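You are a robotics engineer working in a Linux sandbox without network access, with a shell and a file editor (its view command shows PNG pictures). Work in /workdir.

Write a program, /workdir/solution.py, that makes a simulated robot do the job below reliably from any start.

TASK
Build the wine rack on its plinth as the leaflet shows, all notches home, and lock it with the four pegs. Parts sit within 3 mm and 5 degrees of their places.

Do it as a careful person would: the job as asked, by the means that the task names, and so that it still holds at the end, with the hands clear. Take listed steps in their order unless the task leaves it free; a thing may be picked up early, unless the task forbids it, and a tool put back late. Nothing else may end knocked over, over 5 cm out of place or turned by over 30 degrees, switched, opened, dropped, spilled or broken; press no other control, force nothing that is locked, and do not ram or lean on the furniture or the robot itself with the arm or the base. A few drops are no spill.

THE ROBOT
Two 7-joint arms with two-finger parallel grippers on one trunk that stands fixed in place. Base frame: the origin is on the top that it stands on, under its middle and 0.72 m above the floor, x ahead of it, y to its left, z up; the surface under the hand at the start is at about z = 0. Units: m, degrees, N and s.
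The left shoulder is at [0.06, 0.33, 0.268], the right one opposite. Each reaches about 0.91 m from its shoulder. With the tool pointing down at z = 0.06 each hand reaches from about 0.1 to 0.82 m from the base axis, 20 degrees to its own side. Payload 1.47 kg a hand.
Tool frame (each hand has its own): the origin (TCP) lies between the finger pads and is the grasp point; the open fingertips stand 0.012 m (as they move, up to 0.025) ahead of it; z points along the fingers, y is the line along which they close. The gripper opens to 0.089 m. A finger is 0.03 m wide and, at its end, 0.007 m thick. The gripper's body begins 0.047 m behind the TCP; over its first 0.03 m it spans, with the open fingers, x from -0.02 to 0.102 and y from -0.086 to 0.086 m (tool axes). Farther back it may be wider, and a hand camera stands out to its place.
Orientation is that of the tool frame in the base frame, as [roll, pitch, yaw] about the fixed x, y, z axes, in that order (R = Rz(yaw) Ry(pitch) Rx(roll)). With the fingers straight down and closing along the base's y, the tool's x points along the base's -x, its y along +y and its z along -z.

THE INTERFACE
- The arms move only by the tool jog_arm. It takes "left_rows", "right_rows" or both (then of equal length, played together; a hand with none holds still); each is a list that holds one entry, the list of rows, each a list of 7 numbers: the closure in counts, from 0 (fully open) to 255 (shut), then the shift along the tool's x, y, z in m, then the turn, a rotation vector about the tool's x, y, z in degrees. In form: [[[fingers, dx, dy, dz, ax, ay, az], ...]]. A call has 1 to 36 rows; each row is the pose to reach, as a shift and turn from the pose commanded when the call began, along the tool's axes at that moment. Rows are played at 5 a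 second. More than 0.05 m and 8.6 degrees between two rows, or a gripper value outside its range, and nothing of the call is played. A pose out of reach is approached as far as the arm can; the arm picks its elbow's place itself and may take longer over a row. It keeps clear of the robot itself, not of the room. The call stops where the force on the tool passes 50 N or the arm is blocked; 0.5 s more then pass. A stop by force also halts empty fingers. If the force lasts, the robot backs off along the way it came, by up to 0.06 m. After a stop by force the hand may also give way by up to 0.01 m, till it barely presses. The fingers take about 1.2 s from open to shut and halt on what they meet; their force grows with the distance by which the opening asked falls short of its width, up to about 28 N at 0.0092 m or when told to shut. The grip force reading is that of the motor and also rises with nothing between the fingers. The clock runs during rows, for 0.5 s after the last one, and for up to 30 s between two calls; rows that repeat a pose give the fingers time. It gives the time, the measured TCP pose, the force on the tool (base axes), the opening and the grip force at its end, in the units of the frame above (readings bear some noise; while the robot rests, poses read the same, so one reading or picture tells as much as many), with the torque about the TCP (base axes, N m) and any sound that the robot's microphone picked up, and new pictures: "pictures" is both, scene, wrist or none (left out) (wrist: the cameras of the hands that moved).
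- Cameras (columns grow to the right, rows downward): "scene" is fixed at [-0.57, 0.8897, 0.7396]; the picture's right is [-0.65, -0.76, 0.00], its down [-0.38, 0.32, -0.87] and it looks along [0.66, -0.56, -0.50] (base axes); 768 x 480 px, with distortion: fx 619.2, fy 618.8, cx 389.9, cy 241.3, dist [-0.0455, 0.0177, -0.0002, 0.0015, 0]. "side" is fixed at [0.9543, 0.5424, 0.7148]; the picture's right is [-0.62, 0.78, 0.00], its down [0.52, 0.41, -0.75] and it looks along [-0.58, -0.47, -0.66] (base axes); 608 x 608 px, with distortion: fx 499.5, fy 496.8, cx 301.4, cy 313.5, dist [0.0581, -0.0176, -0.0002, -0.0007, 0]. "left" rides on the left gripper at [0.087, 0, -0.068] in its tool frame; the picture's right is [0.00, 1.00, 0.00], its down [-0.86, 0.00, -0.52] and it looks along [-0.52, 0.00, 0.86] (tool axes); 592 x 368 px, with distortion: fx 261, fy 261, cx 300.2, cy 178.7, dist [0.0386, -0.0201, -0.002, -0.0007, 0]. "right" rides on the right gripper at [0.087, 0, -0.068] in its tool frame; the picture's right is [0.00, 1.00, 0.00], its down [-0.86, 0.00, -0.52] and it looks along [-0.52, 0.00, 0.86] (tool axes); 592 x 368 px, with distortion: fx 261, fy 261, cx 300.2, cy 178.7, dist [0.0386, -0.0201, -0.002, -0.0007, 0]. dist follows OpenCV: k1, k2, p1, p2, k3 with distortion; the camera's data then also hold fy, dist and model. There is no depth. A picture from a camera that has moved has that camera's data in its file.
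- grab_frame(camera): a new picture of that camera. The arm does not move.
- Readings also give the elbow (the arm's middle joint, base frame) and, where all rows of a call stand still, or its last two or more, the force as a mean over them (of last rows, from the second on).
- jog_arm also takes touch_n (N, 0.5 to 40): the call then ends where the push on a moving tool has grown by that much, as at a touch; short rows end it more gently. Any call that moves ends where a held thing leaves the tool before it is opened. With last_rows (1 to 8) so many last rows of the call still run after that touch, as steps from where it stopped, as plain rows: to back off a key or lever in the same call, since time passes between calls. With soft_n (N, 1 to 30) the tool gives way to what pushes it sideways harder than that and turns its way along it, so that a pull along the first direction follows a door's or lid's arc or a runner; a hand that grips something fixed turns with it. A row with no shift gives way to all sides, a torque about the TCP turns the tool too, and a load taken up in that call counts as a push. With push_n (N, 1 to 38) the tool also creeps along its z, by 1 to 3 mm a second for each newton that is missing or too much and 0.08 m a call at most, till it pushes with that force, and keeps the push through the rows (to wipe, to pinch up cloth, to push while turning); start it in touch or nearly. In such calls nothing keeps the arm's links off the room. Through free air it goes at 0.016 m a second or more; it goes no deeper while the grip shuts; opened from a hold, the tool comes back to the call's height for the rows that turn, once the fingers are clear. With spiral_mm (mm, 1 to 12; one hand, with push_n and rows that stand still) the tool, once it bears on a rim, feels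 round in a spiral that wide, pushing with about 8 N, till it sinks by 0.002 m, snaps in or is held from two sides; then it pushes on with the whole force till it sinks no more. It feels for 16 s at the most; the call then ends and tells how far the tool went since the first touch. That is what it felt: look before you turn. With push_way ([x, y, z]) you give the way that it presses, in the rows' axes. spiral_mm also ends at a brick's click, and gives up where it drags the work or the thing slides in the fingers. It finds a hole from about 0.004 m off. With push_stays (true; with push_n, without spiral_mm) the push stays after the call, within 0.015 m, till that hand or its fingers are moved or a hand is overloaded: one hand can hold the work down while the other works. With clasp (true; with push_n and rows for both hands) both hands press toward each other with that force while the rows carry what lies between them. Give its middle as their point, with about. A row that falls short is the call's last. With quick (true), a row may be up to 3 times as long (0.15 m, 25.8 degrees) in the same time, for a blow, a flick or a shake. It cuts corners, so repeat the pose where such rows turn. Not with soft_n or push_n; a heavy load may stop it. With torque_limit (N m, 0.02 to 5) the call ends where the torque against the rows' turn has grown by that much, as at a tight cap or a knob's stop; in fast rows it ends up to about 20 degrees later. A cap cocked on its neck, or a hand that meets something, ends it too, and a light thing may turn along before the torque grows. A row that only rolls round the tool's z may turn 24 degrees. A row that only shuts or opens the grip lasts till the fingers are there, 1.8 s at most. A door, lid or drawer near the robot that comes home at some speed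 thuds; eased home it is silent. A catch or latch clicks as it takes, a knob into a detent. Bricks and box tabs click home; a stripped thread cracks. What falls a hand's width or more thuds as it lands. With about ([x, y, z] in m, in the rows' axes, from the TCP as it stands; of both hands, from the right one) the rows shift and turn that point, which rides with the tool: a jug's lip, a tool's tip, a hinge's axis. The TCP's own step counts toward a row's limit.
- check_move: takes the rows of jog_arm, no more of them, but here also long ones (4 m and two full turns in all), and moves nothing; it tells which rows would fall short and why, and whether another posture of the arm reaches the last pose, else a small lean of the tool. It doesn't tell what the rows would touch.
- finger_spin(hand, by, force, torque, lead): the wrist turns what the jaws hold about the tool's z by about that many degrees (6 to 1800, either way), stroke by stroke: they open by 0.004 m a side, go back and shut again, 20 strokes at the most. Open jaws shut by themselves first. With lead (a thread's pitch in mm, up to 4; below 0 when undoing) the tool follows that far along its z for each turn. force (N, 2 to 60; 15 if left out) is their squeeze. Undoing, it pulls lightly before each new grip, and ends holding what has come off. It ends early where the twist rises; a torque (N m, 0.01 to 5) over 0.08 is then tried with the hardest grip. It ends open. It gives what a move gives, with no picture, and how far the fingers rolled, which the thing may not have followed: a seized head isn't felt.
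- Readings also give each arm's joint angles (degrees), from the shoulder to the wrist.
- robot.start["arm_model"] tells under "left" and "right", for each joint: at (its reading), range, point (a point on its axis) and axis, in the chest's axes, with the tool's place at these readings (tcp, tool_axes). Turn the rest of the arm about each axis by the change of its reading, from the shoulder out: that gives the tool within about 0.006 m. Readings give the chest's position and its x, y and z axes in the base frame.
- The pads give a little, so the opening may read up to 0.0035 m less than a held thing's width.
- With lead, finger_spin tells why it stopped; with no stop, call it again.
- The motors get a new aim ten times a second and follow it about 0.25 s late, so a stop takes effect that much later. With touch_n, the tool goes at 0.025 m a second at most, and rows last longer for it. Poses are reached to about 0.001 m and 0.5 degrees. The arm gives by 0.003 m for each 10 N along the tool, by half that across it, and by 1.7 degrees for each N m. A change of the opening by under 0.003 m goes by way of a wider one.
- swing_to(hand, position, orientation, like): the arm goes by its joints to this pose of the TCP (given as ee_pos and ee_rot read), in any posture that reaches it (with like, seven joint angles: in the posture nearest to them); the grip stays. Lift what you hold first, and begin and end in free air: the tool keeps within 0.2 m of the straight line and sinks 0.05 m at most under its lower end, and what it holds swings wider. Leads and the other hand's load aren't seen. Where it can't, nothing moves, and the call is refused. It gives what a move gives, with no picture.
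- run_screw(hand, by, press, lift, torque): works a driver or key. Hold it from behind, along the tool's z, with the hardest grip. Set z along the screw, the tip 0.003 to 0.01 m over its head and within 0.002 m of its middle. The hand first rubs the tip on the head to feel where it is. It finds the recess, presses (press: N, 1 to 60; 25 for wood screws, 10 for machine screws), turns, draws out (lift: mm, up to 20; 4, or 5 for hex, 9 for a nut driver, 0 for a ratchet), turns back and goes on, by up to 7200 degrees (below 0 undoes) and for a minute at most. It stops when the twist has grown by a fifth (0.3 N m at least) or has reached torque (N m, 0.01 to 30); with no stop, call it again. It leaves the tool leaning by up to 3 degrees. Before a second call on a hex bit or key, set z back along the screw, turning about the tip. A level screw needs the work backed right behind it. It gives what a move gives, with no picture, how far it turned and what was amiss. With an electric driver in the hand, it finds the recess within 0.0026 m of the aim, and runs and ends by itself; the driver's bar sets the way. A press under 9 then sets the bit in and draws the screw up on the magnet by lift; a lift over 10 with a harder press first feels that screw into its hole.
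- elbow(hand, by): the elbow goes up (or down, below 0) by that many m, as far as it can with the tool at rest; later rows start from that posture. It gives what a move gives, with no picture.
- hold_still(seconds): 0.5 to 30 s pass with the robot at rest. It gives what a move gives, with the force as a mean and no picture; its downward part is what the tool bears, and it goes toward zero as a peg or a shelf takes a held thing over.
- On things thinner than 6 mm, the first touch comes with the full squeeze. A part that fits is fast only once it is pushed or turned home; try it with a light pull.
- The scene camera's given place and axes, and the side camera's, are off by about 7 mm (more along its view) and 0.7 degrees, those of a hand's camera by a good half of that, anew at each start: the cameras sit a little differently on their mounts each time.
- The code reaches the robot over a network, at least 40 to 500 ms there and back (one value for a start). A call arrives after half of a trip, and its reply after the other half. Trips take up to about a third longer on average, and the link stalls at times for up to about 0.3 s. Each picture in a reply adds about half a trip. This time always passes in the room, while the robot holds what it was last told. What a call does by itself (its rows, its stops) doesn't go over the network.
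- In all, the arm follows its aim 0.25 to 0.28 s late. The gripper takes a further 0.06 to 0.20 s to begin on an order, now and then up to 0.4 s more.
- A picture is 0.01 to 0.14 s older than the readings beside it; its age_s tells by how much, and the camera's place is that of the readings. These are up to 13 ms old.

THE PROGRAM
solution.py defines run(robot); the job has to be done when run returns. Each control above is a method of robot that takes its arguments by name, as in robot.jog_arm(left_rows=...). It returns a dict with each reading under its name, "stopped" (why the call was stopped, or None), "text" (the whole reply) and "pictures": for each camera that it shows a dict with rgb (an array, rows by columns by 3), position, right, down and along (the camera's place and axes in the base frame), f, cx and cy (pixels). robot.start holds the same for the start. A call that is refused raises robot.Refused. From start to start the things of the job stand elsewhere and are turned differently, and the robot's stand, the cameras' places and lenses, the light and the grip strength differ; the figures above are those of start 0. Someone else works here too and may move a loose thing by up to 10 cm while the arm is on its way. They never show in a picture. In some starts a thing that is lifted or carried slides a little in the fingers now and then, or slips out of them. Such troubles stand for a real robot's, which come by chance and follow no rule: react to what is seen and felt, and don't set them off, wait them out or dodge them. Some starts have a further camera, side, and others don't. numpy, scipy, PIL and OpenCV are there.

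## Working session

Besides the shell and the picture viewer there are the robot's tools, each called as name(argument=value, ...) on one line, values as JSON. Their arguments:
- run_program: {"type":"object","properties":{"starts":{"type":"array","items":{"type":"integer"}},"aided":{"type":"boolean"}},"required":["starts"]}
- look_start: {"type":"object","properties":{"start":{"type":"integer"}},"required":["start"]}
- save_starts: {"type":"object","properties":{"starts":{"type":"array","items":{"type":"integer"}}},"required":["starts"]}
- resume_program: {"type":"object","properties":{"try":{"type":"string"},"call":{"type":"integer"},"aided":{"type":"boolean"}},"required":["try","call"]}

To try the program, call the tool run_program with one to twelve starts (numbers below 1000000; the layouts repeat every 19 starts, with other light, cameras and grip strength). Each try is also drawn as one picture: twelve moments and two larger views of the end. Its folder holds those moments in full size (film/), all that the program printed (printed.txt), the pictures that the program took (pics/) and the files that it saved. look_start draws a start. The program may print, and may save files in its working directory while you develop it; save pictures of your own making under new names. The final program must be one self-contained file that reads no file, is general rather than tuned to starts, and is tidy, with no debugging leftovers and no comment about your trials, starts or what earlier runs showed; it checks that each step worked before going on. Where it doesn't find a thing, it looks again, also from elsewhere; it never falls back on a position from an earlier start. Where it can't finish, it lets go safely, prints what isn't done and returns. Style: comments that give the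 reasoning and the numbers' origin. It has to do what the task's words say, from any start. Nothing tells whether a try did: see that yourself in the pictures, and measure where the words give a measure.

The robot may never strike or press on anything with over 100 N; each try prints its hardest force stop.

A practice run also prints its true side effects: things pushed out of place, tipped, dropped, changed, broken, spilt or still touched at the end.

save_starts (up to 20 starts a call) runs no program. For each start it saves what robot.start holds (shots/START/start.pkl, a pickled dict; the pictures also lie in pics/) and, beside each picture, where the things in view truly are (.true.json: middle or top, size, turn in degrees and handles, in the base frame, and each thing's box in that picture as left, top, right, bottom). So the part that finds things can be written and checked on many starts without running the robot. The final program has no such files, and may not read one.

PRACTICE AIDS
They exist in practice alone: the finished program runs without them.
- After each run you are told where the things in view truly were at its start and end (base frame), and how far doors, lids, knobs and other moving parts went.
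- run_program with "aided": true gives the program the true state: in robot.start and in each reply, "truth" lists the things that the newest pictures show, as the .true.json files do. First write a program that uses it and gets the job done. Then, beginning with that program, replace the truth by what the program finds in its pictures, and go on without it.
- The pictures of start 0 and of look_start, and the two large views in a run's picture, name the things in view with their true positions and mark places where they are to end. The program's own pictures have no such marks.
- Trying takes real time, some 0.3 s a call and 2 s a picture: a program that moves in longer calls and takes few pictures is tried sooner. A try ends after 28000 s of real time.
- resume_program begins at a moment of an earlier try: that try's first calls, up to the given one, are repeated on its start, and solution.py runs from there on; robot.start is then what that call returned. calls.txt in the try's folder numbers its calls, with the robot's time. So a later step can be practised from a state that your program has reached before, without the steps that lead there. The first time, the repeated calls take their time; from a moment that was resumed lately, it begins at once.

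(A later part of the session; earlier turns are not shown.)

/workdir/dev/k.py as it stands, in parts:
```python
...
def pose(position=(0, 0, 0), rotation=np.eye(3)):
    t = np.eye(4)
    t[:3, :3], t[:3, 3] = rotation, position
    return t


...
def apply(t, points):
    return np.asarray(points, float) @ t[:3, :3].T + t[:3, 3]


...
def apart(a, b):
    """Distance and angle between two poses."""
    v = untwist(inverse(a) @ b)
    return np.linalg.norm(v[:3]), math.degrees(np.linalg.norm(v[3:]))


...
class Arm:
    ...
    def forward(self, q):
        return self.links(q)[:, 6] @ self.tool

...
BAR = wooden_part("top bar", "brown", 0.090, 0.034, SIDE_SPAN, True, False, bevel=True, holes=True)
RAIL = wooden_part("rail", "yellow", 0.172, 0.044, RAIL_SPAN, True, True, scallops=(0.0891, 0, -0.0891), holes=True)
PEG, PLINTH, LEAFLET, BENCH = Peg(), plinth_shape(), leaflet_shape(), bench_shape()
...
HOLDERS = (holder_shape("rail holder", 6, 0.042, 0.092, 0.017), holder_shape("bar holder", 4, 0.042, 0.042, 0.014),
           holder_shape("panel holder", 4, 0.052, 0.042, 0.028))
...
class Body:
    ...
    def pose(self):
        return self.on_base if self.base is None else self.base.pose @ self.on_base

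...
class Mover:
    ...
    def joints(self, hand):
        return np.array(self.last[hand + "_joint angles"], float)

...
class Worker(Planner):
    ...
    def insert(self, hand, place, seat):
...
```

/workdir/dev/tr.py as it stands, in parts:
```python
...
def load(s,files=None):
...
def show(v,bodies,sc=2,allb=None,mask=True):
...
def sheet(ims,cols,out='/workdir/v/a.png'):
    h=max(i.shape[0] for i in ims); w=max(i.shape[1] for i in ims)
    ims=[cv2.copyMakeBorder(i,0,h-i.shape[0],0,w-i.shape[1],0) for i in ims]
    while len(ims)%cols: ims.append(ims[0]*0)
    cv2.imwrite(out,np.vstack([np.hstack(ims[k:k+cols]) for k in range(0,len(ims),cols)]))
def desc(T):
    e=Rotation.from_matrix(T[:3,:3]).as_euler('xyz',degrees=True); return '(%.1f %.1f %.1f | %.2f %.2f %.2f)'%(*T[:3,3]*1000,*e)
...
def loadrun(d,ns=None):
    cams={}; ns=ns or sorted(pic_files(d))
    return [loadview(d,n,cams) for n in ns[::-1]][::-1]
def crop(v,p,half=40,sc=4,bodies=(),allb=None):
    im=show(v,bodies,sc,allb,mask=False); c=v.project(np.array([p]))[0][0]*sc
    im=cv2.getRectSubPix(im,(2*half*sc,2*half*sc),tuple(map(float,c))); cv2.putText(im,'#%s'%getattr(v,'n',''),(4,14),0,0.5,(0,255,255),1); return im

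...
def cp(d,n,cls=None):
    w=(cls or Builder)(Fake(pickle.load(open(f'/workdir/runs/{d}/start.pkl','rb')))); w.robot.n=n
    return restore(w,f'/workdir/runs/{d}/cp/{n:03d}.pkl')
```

```bash
cd /workdir; cat > /tmp/a.py <<'E'
import sys; sys.path.insert(0,'/workdir/dev')
from tr import *
np.set_printoptions(precision=0,suppress=True,linewidth=200)
o=pickle.load(open('runs/016_start8/swings.pkl','rb')); w=cp('015_start8',60); arm=w.arms['left']
print(collections.Counter(x[2] for x in o))
def feat(a,b):
    T=arm.forward(np.linspace(a,b,25)); arc=T[:,:3,3]
    ang=np.degrees([Rotation.from_matrix(T[i,:3,:3].T@T[i+1,:3,:3]).magnitude() for i in range(24)]).sum(); 
    direct=apart(T[0],T[-1])[1]
    return 'dq7 %4.0f dq5 %4.0f dq6 %4.0f turn %3.0f direct %3.0f maxtilt %3.0f ends %3.0f %3.0f dist %.2f'%(b[6]-a[6],b[4]-a[4],b[5]-a[5],ang,direct,np.degrees(np.arccos(-T[:,2,2])).max(),*np.degrees(np.arccos(-T[[0,-1],2,2])),np.linalg.norm(arc[0]-arc[-1]))
bad=[x for x in o if x[2]!='ok']
for x in bad[:45]: print('NO ',x[0],x[1],feat(*x[:2]))
ok=[x for x in o if x[2]=='ok']
print(len(ok),'off>10:',sum(abs(x[3]-x[1]).max()>10 for x in ok))
for x in [x for x in ok if abs(x[3]-x[1]).max()>10][:14]: print('OFF',x[0],x[1],x[3],feat(*x[:2]))
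for x in sorted(ok,key=lambda x:-abs(x[1][6]-x[0][6]))[:8]: print('big',x[0],x[1],x[3],feat(*x[:2]))
E
python /tmp/a.py
```

```text
Counter({'ok': 191, 'it found no way there; nothing moved': 75})
NO  [ 21.  47.  -4.  78. -42.  50.  96.] [  22.  -21.    0.  134.   13.  103. -167.] dq7 -263 dq5   56 dq6   53 turn 260 direct 123 maxtilt  38 ends  36  38 dist 0.55
NO  [ 21.  47.  -4.  78. -42.  50.  96.] [  22.  -21.    0.  134.   13.  103. -160.] dq7 -256 dq5   56 dq6   53 turn 253 direct 128 maxtilt  38 ends  36  38 dist 0.55
NO  [ 21.  47.  -4.  78. -42.  50.  96.] [  22.  -21.    0.  134.   13.  103. -150.] dq7 -246 dq5   56 dq6   53 turn 243 direct 136 maxtilt  38 ends  36  38 dist 0.55
NO  [ 21.  47.  -4.  78. -42.  50.  96.] [  22.  -21.    0.  134.   13.  103. -120.] dq7 -216 dq5   56 dq6   53 turn 215 direct 161 maxtilt  38 ends  36  38 dist 0.55
NO  [ 21.  47.  -4.  78. -42.  50.  96.] [  22.  -21.    0.  134.   13.  103. -167.] dq7 -263 dq5   56 dq6   53 turn 260 direct 123 maxtilt  38 ends  36  38 dist 0.55
NO  [ 20. -58.   1. 168. -53. 105. -20.] [  15.  -48.    0.  118. -117.  121.   96.] dq7  116 dq5  -64 dq6   16 turn 182 direct 178 maxtilt 101 ends  64 101 dist 0.51
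NO  [-25.  18.  -0.  93.  20. 122. -95.] [ 33. -12.   0. 104.  75. 142. 161.] dq7  256 dq5   55 dq6   20 turn 196 direct 174 maxtilt  83 ends  57  83 dist 0.54
NO  [ -53.  -43.   -0.  116.  -71.   93. -124.] [-53. -46.   0.  66. -54. 104. 119.] dq7  243 dq5   18 dq6   11 turn 289 direct  76 maxtilt  71 ends  71  65 dist 0.28
NO  [-9. 42.  1. 62. 80. 72.  4.] [-42.  14.   0.  33.  91. 160.  14.] dq7   10 dq5   11 dq6   89 turn  73 direct  63 maxtilt  84 ends  77  50 dist 0.62
NO  [-33. -29.   0.  58.  16. 121.  51.] [   8.  -33.    0.   95.   75.   82. -154.] dq7 -205 dq5   59 dq6  -38 turn 233 direct 149 maxtilt  80 ends  32  80 dist 0.31
NO  [-33. -29.   0.  58.  16. 121.  51.] [ 25. -57.   0.  51.  13.  89.  96.] dq7   45 dq5   -3 dq6  -32 turn  79 direct  74 maxtilt  97 ends  32  97 dist 0.37
NO  [-33. -29.   0.  58.  16. 121.  51.] [-13. -16.   0.  72. -45.  33. -50.] dq7 -100 dq5  -61 dq6  -88 turn 148 direct 145 maxtilt  99 ends  32  99 dist 0.32
NO  [ 25. -27.   0.  48.   5. 112. 130.] [ -8.  11.   0.  50.  83. 102. 157.] dq7   26 dq5   77 dq6  -10 turn  81 direct  79 maxtilt  78 ends  47  78 dist 0.29
NO  [ 25. -27.   0.  48.   5. 112. 130.] [ 21.  31.   0.  53.  83. 156. -89.] dq7 -220 dq5   77 dq6   44 turn 271 direct 152 maxtilt  81 ends  47  81 dist 0.30
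NO  [ 25. -27.   0.  48.   5. 112. 130.] [  38.  -11.    0.   38.  105.  133. -121.] dq7 -252 dq5  100 dq6   21 turn 325 direct  97 maxtilt  58 ends  47  58 dist 0.33
NO  [ 25. -27.   0.  48.   5. 112. 130.] [  49.  -35.    0.   78.  -78.   69. -138.] dq7 -269 dq5  -84 dq6  -43 turn 298 direct  90 maxtilt  98 ends  47  98 dist 0.20
NO  [ 25. -27.   0.  48.   5. 112. 130.] [ 79. -43.   0.  88.  68.  90.  12.] dq7 -118 dq5   63 dq6  -22 turn 180 direct 168 maxtilt  75 ends  47  75 dist 0.38
NO  [ 25. -27.   0.  48.   5. 112. 130.] [ 20. -21.   0. 113.  52. 163.  -0.] dq7 -131 dq5   47 dq6   52 turn 189 direct 159 maxtilt  82 ends  47  82 dist 0.28
NO  [ 25. -27.   0.  48.   5. 112. 130.] [ -46.  -14.    0.   68.  -36.  130. -102.] dq7 -232 dq5  -41 dq6   18 turn 181 direct 143 maxtilt  47 ends  47  28 dist 0.42
NO  [ 25. -27.   0.  48.   5. 112. 130.] [ -15.  -54.    0.   90.   90.  149. -161.] dq7 -291 dq5   84 dq6   38 turn 313 direct  79 maxtilt  47 ends  47  46 dist 0.33
NO  [ 58. -58.   1.  68.  44. 167. -49.] [-23. -48.   0.  32.  58. 107. 103.] dq7  152 dq5   14 dq6  -60 turn 206 direct 165 maxtilt  81 ends   8  81 dist 0.48
NO  [ 45.  -8.   1.  63. -14.  36. -96.] [-18. -18.   0.  43. -23.  89. 113.] dq7  209 dq5   -9 dq6   53 turn 240 direct 143 maxtilt  90 ends  90  68 dist 0.53
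NO  [ 18. -38.   0. 105.  -5. 167.  39.] [  39.  -53.    0.   73.  -13.  152. -151.] dq7 -190 dq5   -8 dq6  -15 turn 208 direct 161 maxtilt  54 ends  54  10 dist 0.09
NO  [ 30.  41.   2.  81. -73.  82.  48.] [  -5.   25.    0.   42.  -12.  156. -150.] dq7 -197 dq5   61 dq6   74 turn 201 direct 164 maxtilt  71 ends  71  45 dist 0.45
NO  [ 30.  41.   2.  81. -73.  82.  48.] [ -2. -24.   0.  78. -29.  93. 132.] dq7   84 dq5   44 dq6   10 turn 163 direct 163 maxtilt  71 ends  71  43 dist 0.61
NO  [ 39.  12.   2.  97. -34.  14. -50.] [-11. -38.   0. 116.  11.  45. 104.] dq7  155 dq5   45 dq6   30 turn 225 direct 139 maxtilt  60 ends  60  58 dist 0.57
NO  [ 62. -18.   2. 101. -72.  24. -34.] [ 77.  28.   0.  58.  -7. 104. 144.] dq7  177 dq5   65 dq6   80 turn 218 direct 164 maxtilt  89 ends  89  12 dist 0.37
NO  [  -8.   17.    0.   78.   46.   61. -126.] [-21. -33.   0. 111.  49. 144.  89.] dq7  215 dq5    3 dq6   83 turn 220 direct 154 maxtilt  57 ends  50  57 dist 0.55
NO  [ -40.   21.   -1.  117.  114.   60. -102.] [ 10.   2.   0. 104.  86.  48. 107.] dq7  209 dq5  -28 dq6  -12 turn 165 direct 159 maxtilt  83 ends  83  77 dist 0.58
NO  [  -3.   31.    0.   85.   81.   85. -131.] [ 15.  -3.   0. 128.   8. 104. 134.] dq7  264 dq5  -73 dq6   19 turn 282 direct 121 maxtilt  80 ends  80  50 dist 0.44
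NO  [  -3.   31.    0.   85.   81.   85. -131.] [-34.  40.   0.  36.  28. 134.  73.] dq7  204 dq5  -53 dq6   48 turn 213 direct 156 maxtilt  80 ends  80  38 dist 0.42
NO  [  -3.   31.    0.   85.   81.   85. -131.] [  7. -14.   0. 111.  86. 151. 120.] dq7  251 dq5    5 dq6   66 turn 244 direct 142 maxtilt  95 ends  80  94 dist 0.56
NO  [-15.  15.   7.  35. -51.  62. 105.] [  58.  -40.    0.  128.  -77.  109. -143.] dq7 -248 dq5  -26 dq6   47 turn 306 direct  55 maxtilt  82 ends  82  77 dist 0.44
NO  [-15.  15.   7.  35. -51.  62. 105.] [ -4. -15.   0.  37. -63. 146.  88.] dq7  -17 dq5  -12 dq6   85 turn  68 direct  65 maxtilt  82 ends  82  30 dist 0.50
NO  [-15.  15.   7.  35. -51.  62. 105.] [-11.  -6.   0.  81. -76. 127. -95.] dq7 -200 dq5  -25 dq6   65 turn 233 direct 146 maxtilt  82 ends  82  69 dist 0.37
NO  [  77.    6.    7.   88.  -84.  125. -135.] [ 70. -49.   0. 145. -51.  29.  41.] dq7  176 dq5   33 dq6  -96 turn 207 direct 172 maxtilt  87 ends  87  66 dist 0.15
NO  [  77.    6.    7.   88.  -84.  125. -135.] [ 62.   4.   0.  89. -37.  84. 164.] dq7  299 dq5   47 dq6  -41 turn 303 direct  79 maxtilt  87 ends  87  37 dist 0.19
NO  [  77.    6.    7.   88.  -84.  125. -135.] [ 75. -26.   0. 139. -79.  20.  31.] dq7  166 dq5    5 dq6 -105 turn 182 direct 157 maxtilt  87 ends  87  65 dist 0.28
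NO  [-26. -47.  -0.  94.  27.  64.  88.] [ -57.  -52.    0.   70.   -8.   61. -112.] dq7 -200 dq5  -36 dq6   -3 turn 229 direct 148 maxtilt 101 ends  73 101 dist 0.31
NO  [24. -2. -1. 83.  5. 61. 72.] [ 22. -13.   0. 158.  57. -16. -50.] dq7 -122 dq5   52 dq6  -77 turn  82 direct  70 maxtilt  49 ends  38  46 dist 0.40
NO  [ -0.  45.  -1.  51. -92.  67. 115.] [ -11.   -6.    0.   76.  -67.   84. -131.] dq7 -246 dq5   25 dq6   17 turn 215 direct 149 maxtilt  90 ends  90  71 dist 0.45
NO  [ 36.   7.  -2.  77.  -4.  31. 118.] [  64.    9.    0.  109.   64.  -56. -129.] dq7 -247 dq5   68 dq6  -87 turn 204 direct 174 maxtilt  95 ends  65  94 dist 0.17
NO  [ 36.   7.  -2.  77.  -4.  31. 118.] [  61.  -46.    0.   90.  -86.   85. -114.] dq7 -232 dq5  -82 dq6   54 turn 265 direct 113 maxtilt  90 ends  65  90 dist 0.57
NO  [ 36.   7.  -2.  77.  -4.  31. 118.] [ 53.  19.   0.  39.  28.  69. -61.] dq7 -179 dq5   32 dq6   38 turn 178 direct 173 maxtilt  65 ends  65  59 dist 0.32
NO  [ 63.  24.   5.  32.  94.  97. 144.] [-26. -43.   0.  76.  52. 147. -85.] dq7 -229 dq5  -42 dq6   51 turn 199 direct 168 maxtilt  92 ends  92  27 dist 0.39
191 off>10: 6
OFF [  35.  -26.   -0.  102.    3.  107. -118.] [-48.   3.   0.  49.   2. 115. -69.] [-37.   4. -12.  48.   3. 115. -70.] dq7   50 dq5   -1 dq6    8 turn 133 direct 133 maxtilt  13 ends   4  13 dist 0.51
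OFF [-33.   3.  -6. 107.  26.  78. -23.] [ -42.   -2.    0.  107.   31.   63. -144.] [ -31.   -2.  -11.  107.   31.   64. -144.] dq7 -121 dq5    5 dq6  -15 turn 120 direct 120 maxtilt  31 ends  26  31 dist 0.10
OFF [ -40.   21.   -1.  117.  114.   60. -102.] [ 29.  -4.   0. 106.  30.  53. -65.] [ 16.  -4.  12. 106.  31.  53. -66.] dq7   37 dq5  -85 dq6   -7 turn 109 direct 103 maxtilt  83 ends  83  36 dist 0.65
OFF [ 47. -22.  -0.  77. -26.  51. -91.] [ -0.   5.   0.  36. -59. 106. -94.] [ 12.   4. -15.  38. -56. 105. -95.] dq7   -4 dq5  -32 dq6   55 turn  99 direct  97 maxtilt  77 ends  77  57 dist 0.50
OFF [-26. -56.   0.  62. -31. 134. 133.] [-20.  -5.   0.  40.  56. 120.   9.] [-23. -27.  -1.  58.  32. 116.  42.] dq7 -124 dq5   88 dq6  -14 turn 193 direct 177 maxtilt  47 ends  41  47 dist 0.46
OFF [-25. -10.  -0.  57. -45. 134. -14.] [ 11.   6.   0.  38.  -0.  73. -72.] [ -1.   5.  15.  39.  -4.  73. -70.] dq7  -58 dq5   44 dq6  -61 turn 135 direct 133 maxtilt  63 ends  32  63 dist 0.53
big [  38.  -28.    0.   48.   30.   91. -163.] [ 29. -43.   0. 140.  21. 108. 152.] [ 26. -43.   2. 140.  22. 108. 150.] dq7  315 dq5   -9 dq6   17 turn 366 direct  79 maxtilt  72 ends  72  33 dist 0.58
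big [ 33. -40.   0.  87.  34. 126. 127.] [  52.  -16.    0.   84.  -32.  129. -160.] [  53.  -16.   -1.   84.  -32.  130. -160.] dq7 -287 dq5  -67 dq6    3 turn 271 direct 108 maxtilt  32 ends  27  32 dist 0.24
big [ 90.  -4.   7.  74. -17. 113. 121.] [  67.  -50.    0.  113.   25.  151. -166.] [  70.  -50.   -1.  113.   26.  150. -163.] dq7 -287 dq5   42 dq6   38 turn 292 direct  86 maxtilt  38 ends  17  38 dist 0.38
big [ 63. -24.  -1.  65. -19. 143. 136.] [  -3.  -53.    0.  125.   -6.  147. -144.] [  -1.  -53.   -1.  125.   -5.  147. -142.] dq7 -280 dq5   13 dq6    4 turn 241 direct 135 maxtilt  39 ends  12  39 dist 0.26
big [ 57.  -7.   4. 110. -17.  73. 123.] [ -11.  -21.    0.  117.  -16.   92. -149.] [  -9.  -21.   -2.  117.  -17.   92. -149.] dq7 -272 dq5    1 dq6   19 turn 204 direct 161 maxtilt  18 ends  17  18 dist 0.51
big [  63.   -8.   -0.   74.   19.  128. -142.] [-19.  20.   0.  58.   8. 138. 126.] [-17.  20.  -3.  58.   9. 138. 125.] dq7  268 dq5  -10 dq6   10 turn 350 direct  29 maxtilt  37 ends  22  37 dist 0.51
big [ -23.  -27.   -0.  109.   77.   56. -157.] [-57. -53.   0. 114. -22. 131. 110.] [-58. -53.   0. 114. -22. 130. 109.] dq7  267 dq5  -99 dq6   75 turn 308 direct 112 maxtilt  84 ends  84  21 dist 0.55
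big [  53.  -16.   -1.   84.  -32.  130. -160.] [ 15. -36.   0. 144.  21. 113. 101.] [ 16. -36.  -1. 144.  21. 113. 101.] dq7  261 dq5   53 dq6  -16 turn 270 direct 109 maxtilt  46 ends  32  46 dist 0.30
```

```bash
cd /workdir && cat > /tmp/a.py <<'E'
import sys; sys.path.insert(0,'/workdir/dev')
from tr import *
np.set_printoptions(precision=0,suppress=True,linewidth=200)
o=pickle.load(open('runs/016_start8/swings.pkl','rb')); w=cp('015_start8',60); arm=w.arms['left']
F=[]
for x in o:
    a,b=x[:2]; T=arm.forward(np.linspace(a,b,25))
    ang=np.degrees([Rotation.from_matrix(T[i,:3,:3].T@T[i+1,:3,:3]).magnitude() for i in range(24)]).sum()
    F.append((x[2]=='ok',ang,abs(a-b).max(),np.degrees(np.arccos(-T[:,2,2])).max(),a[5]*b[5]<0,b[3],abs(b[5])))
F=np.array(F)
for lo,hi in ((0,60),(60,90),(90,120),(120,150),(150,170),(170,200),(200,400)):
    m=(F[:,1]>=lo)&(F[:,1]<hi); print(lo,hi,m.sum(),(1-F[m,0]).sum())
for x,f in zip(o,F):
    if not f[0] and f[1]<160: print('NO',x[0],x[1],f[1:4],desc(arm.forward(x[1])[0]))
for x in o:
    if x[2]=='ok' and ('stopped' in x[5] or abs(x[3]-x[1]).max()>20): print(x[0],x[1],x[3],x[5][:300])
print(o[10][5][:200])
print('flip ok',[(x[0],x[1]) for x,f in zip(o,F) if f[0] and f[4]][:10])
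E
python /tmp/a.py
```

```text
0 60 21 0.0
60 90 45 7.0
90 120 44 4.0
120 150 38 5.0
150 170 17 4.0
170 200 36 14.0
200 400 65 41.0
NO [-9. 42.  1. 62. 80. 72.  4.] [-42.  14.   0.  33.  91. 160.  14.] [73. 89. 84.] (282.6 322.3 692.9 | 130.37 -3.66 -25.38)
NO [-33. -29.   0.  58.  16. 121.  51.] [ 25. -57.   0.  51.  13.  89.  96.] [79. 58. 97.] (-56.1 322.7 907.0 | 83.30 4.79 50.50)
NO [-33. -29.   0.  58.  16. 121.  51.] [-13. -16.   0.  72. -45.  33. -50.] [148. 100.  99.] (482.9 475.1 916.4 | -81.42 -3.90 -55.29)
NO [ 25. -27.   0.  48.   5. 112. 130.] [ -8.  11.   0.  50.  83. 102. 157.] [81. 77. 78.] (497.7 131.1 761.0 | -108.85 49.35 166.08)
NO [-15.  15.   7.  35. -51.  62. 105.] [ -4. -15.   0.  37. -63. 146.  88.] [68. 85. 82.] (102.9 511.4 725.4 | 157.47 -20.18 153.18)
NO [24. -2. -1. 83.  5. 61. 72.] [ 22. -13.   0. 158.  57. -16. -50.] [ 82. 122.  49.] (506.9 272.3 199.8 | -172.42 -45.38 -14.60)
NO [ 23. -35.   0. 116.  83. 130.  -9.] [ 80.   0.   0.  61.  13. 103. 135.] [142. 144.  78.] (82.5 -125.6 584.1 | 176.08 19.43 49.18)
NO [ 23. -35.   0. 116.  83. 130.  -9.] [ 40. -49.   0.  84.  24. 120.  79.] [109.  88.  78.] (73.6 185.8 646.6 | 150.80 8.15 20.07)
NO [ 23. -35.   0. 116.  83. 130.  -9.] [ 87. -47.   0.  66.  27.  77. 136.] [112. 145.  86.] (-36.8 236.5 911.2 | 97.23 53.75 -17.22)
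NO [  6. -35.  -0.  70. -81.  95. -11.] [  4. -22.   0.  46. -82. 109.  86.] [109.  97.  81.] (110.5 583.0 880.8 | 113.56 -27.47 165.50)
NO [  7.  52.  -1.  32. -68.  55. -14.] [-28.  23.   0.  97. -84. -23.  52.] [70. 78. 78.] (735.0 500.1 323.6 | -145.52 -58.34 -36.74)
NO [  7.  52.  -1.  32. -68.  55. -14.] [  12.   34.    0.   67.  -41.   76. -127.] [125. 113.  77.] (732.3 340.0 299.2 | 152.29 30.52 -155.80)
NO [  7.  52.  -1.  32. -68.  55. -14.] [ 3. 16.  0. 99. 40. 35. 42.] [154. 109.  77.] (728.1 246.5 298.8 | 138.87 8.39 63.12)
NO [-32. -30.  -0.  71.  31. 137.  73.] [-27. -40.   0. 120.  83. 145.  42.] [86. 51. 78.] (169.7 160.2 608.0 | 106.51 40.94 -17.02)
NO [ -2. -26.   2. 138.  -1.  91. 115.] [ -5.  36.   0.  53. -63. 168. 166.] [121.  86.  84.] (380.4 470.3 496.8 | 98.33 -40.03 -100.92)
NO [ 23. -30.  -0.  62.  29. 131. -70.] [  54.  -44.    0.   98.  110.  153. -120.] [151.  80.  67.] (-146.7 324.9 720.5 | -115.83 -23.95 75.37)
NO [ 23. -30.  -0.  62.  29. 131. -70.] [ 81. -33.   0.  89.  87. 133. -36.] [94. 58. 65.] (-163.0 257.0 722.4 | 132.43 -51.71 -154.13)
NO [-12. -26.  -0.  73. -12. 120.  67.] [ -14.    2.    0.   79. -109.  164.  107.] [144.  97.  87.] (193.2 502.5 701.6 | 95.16 -51.41 -95.57)
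[-26. -56.   0.  62. -31. 134. 133.] [-20.  -5.   0.  40.  56. 120.   9.] [-23. -27.  -1.  58.  32. 116.  42.] clock: 453.4
left_ee_pos: [0.2877, 0.2809, 0.7374]
left_ee_rot: [142.6, -13.1, 46.9]
left_wrist_force: [3.5, 1.2, -2.1]
left_ft_torque: [-0.18, 0.16, -0.18]
left_finger_gap: 0.0
left_grip_force: 21.6
left_joint angles: [-22.8, -26.9, -0.6, 58.5, 32.5, 116.4, 42.2]
left_elbow: [-0.0172, 0.2981, 0.552
clock: 156.2
left_ee_pos: [0.2399, 0.1789, 0.4496]
left_ee_rot: [98.7, 57.1, -104.8]
left_wrist_force: [0.4, 0.5, 0.0]
left_ft_torque: [-0.01, -0.01, -0.02]
left_finger_gap: 0.017
left_grip_force: 27.
flip ok [(array([-42., -24.,  -1., 148.,  75.,  48., 106.]), array([  6., -57.,   0., 161.,  89., -12., 112.])), (array([ -43.,    0.,   -3.,  159.,   35.,  -45., -114.]), array([ -45.,  -34.,    0.,  142.,   32.,   21., -109.])), (array([ 23.,  20.,   1.,  83., -90.,  33., 142.]), array([ 39., -14.,   0., 156.,  17., -19.,  19.])), (array([ 10.,   9.,  -0., 105.,  89., -52., -11.]), array([  33.,  -46.,    0.,  159.,   70.,   30., -162.]))]
```

```bash
cd /workdir && cat > /tmp/a.py <<'E'
import sys; sys.path.insert(0,'/workdir/dev')
from tr import *
np.set_printoptions(precision=1,suppress=True,linewidth=200)
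w=cp('015_start2',90); print(w.joints('right'),w.last['text'][-700:]); print(w.shunned)
d='runs/015_start4'; vs=loadrun(d,[312,314])
w=cp('015_start4',319); 
for b in vs[1].B: 
    if b.shape in(RAIL,HOLDERS[0]): print(b.shape.name,desc(b.pose))
sheet([show(v,[b for b in v.B if b.shape in (RAIL,HOLDERS[0])],2,v.B,mask=False)[:560,200:1100] for v in vs],1)
E
rm -f v/a.png; python /tmp/a.py; grep -B1 -A8 "take right rail at (0.20" runs/015_start4/log.txt | cut -c1-150
```

```text
[-54.8 -22.1   0.1 172.2  15.1  64.3  14.9] joint angles: [63.6, 28.4, 0.7, 113.2, -91.9, 54.9, 57.4]
left_elbow: [0.1417, 0.1663, 0.5013]
right_ee_pos: [0.161, -0.387, 0.0577]
right_ee_rot: [178.4, 35.9, -80.9]
right_wrist_force: [-0.3, -0.4, 0.1]
right_ft_torque: [0.0, 0.01, 0.01]
right_finger_gap: 0.0301
right_grip_force: 0.1
right_joint angles: [-54.8, -22.1, 0.1, 172.2, 15.1, 64.3, 14.9]
right_elbow: [0.0258, -0.2788, 0.5609]
right hand out of reach, approached as far as the arm can: row 7 (row 7: the arm would meet the robot's body; short by 0.005 m and 0.0 degrees)
right joints allow a turn about the tool's z of: [110.0, -190.0]
chest position: [0.0, 0.0001, 0.268]
chest axes: [[1.0, 0.0, 0.0], [0.0, 1.0, 0.0], [0.0, 0.0, 1.0]]
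[('right', array([-57.6, -23.3,  -0. , 163.9,  12. ,  74. ,  16.1]))]
rail (432.3 -104.1 21.2 | -0.14 -0.06 -28.19)
rail (432.3 -103.9 129.2 | -0.14 -0.06 -28.19)
rail (493.7 10.7 128.9 | -0.14 -0.06 -28.19)
rail (493.7 10.4 20.9 | 0.14 0.06 151.81)
rail (432.3 -103.6 237.2 | -0.14 -0.06 -28.19)
rail (202.5 284.2 6.5 | 0.87 -0.15 84.82)
rail holder (328.3 340.2 0.3 | -0.08 -0.03 0.07)
 663.0 #308 == checkpoint 11 cpu 92
 663.0 #308 take right rail at (0.203, 0.284, 0.029) 2.409 (-44.5 0.0 36.1 | 180.00 0.00 0.00) 0.030
 674.0 #312   measure rail 0.794 90 0.703 (-0.2 0.2 -0.1 | -0.45 -0.14 -0.04)
 676.1 #314   measure rail 0.802 170 0.721 (0.1 -0.3 -0.1 | -0.48 0.00 0.02)
 681.2 #316   down None (-0.2 -0.2 -0.4 | -0.19 0.16 0.04) [0. 1. 0.]
 683.2 #317   shut 0.014 23.200 (-0.1 0.7 -1.0 | -0.29 0.16 0.14) [ 1.2 -0.2  2.5]
 684.8 #318   lift None 0.014 [  2.3   3.7 -17.2]
 684.8 #318 == checkpoint 11 cpu 94
 684.8 #318 fit right rail (-0.0 65.0 238.0 | 0.00 0.00 180.00) [  34.0776   19.5104    0.       76.1456    0.0204   84.514  -117.731 ]
       TROUBLE the right arm's swing stopped: stopped (right hand): the held thing left the tool; the commanded pose is now the measured one
```

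View /workdir/v/a.png

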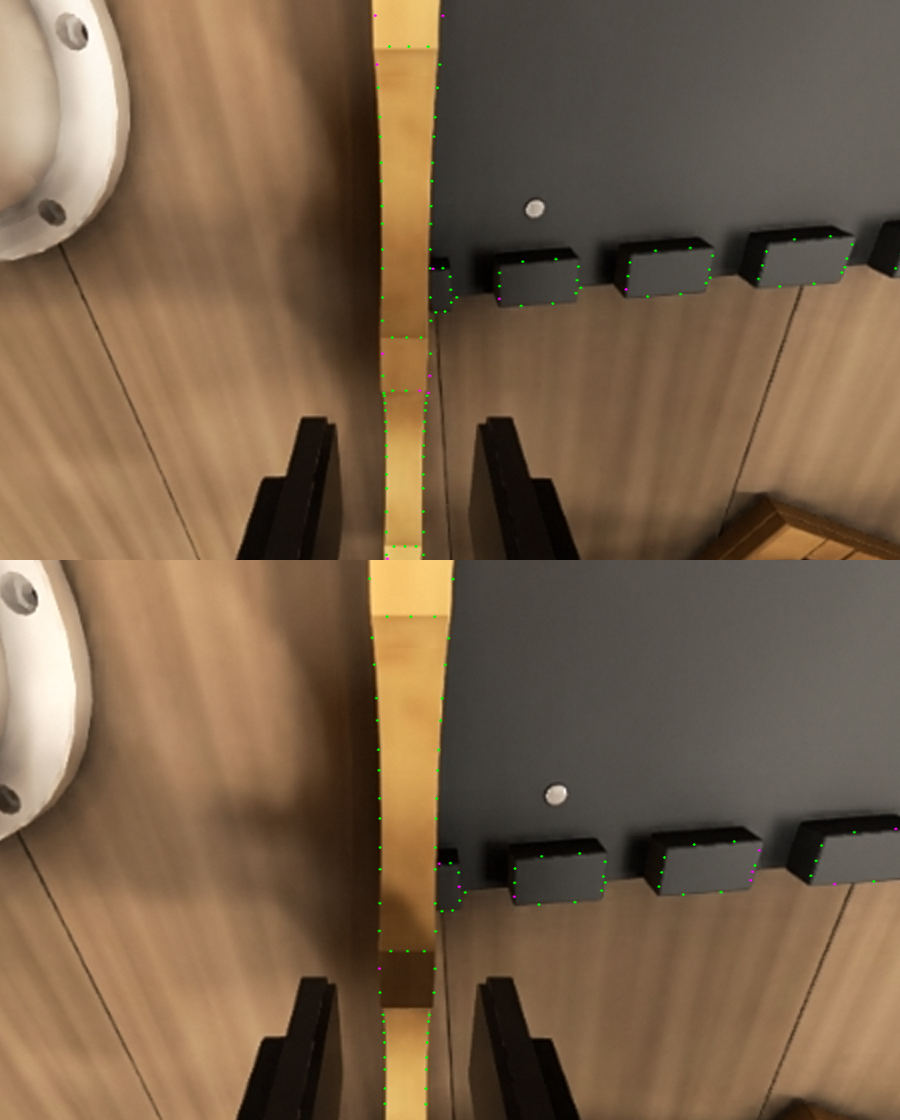

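```bash
cd /workdir && cat > /tmp/a.py <<'E'
import sys; sys.path.insert(0,'/workdir/dev')
from tr import *
ims=[]
for d,ns in (('runs/015_start11',[476,477]),('runs/015_start11',[453,454]),('runs/015_start3',[399,400]),('runs/015_start7',[451,452])):
    for v in loadrun(d,ns):
        h=[x for x in v.held.values() if x][0]; i=h[0]-0
        pegs=[b for b in v.B if b.shape is PEG]; p=max(pegs,key=lambda b:b.pose[2,3])
        ims.append(crop(v,apply(p.pose,[0,0,-0.025]),50 if v.held[v.hand] is None else 75,3 if v.held[v.hand] is None else 2,[p]+[b for b in v.B if b.shape is BAR],v.B))
sheet(ims,4)
E
rm -f v/a.png; python /tmp/a.py
```

```text
(no output)
```

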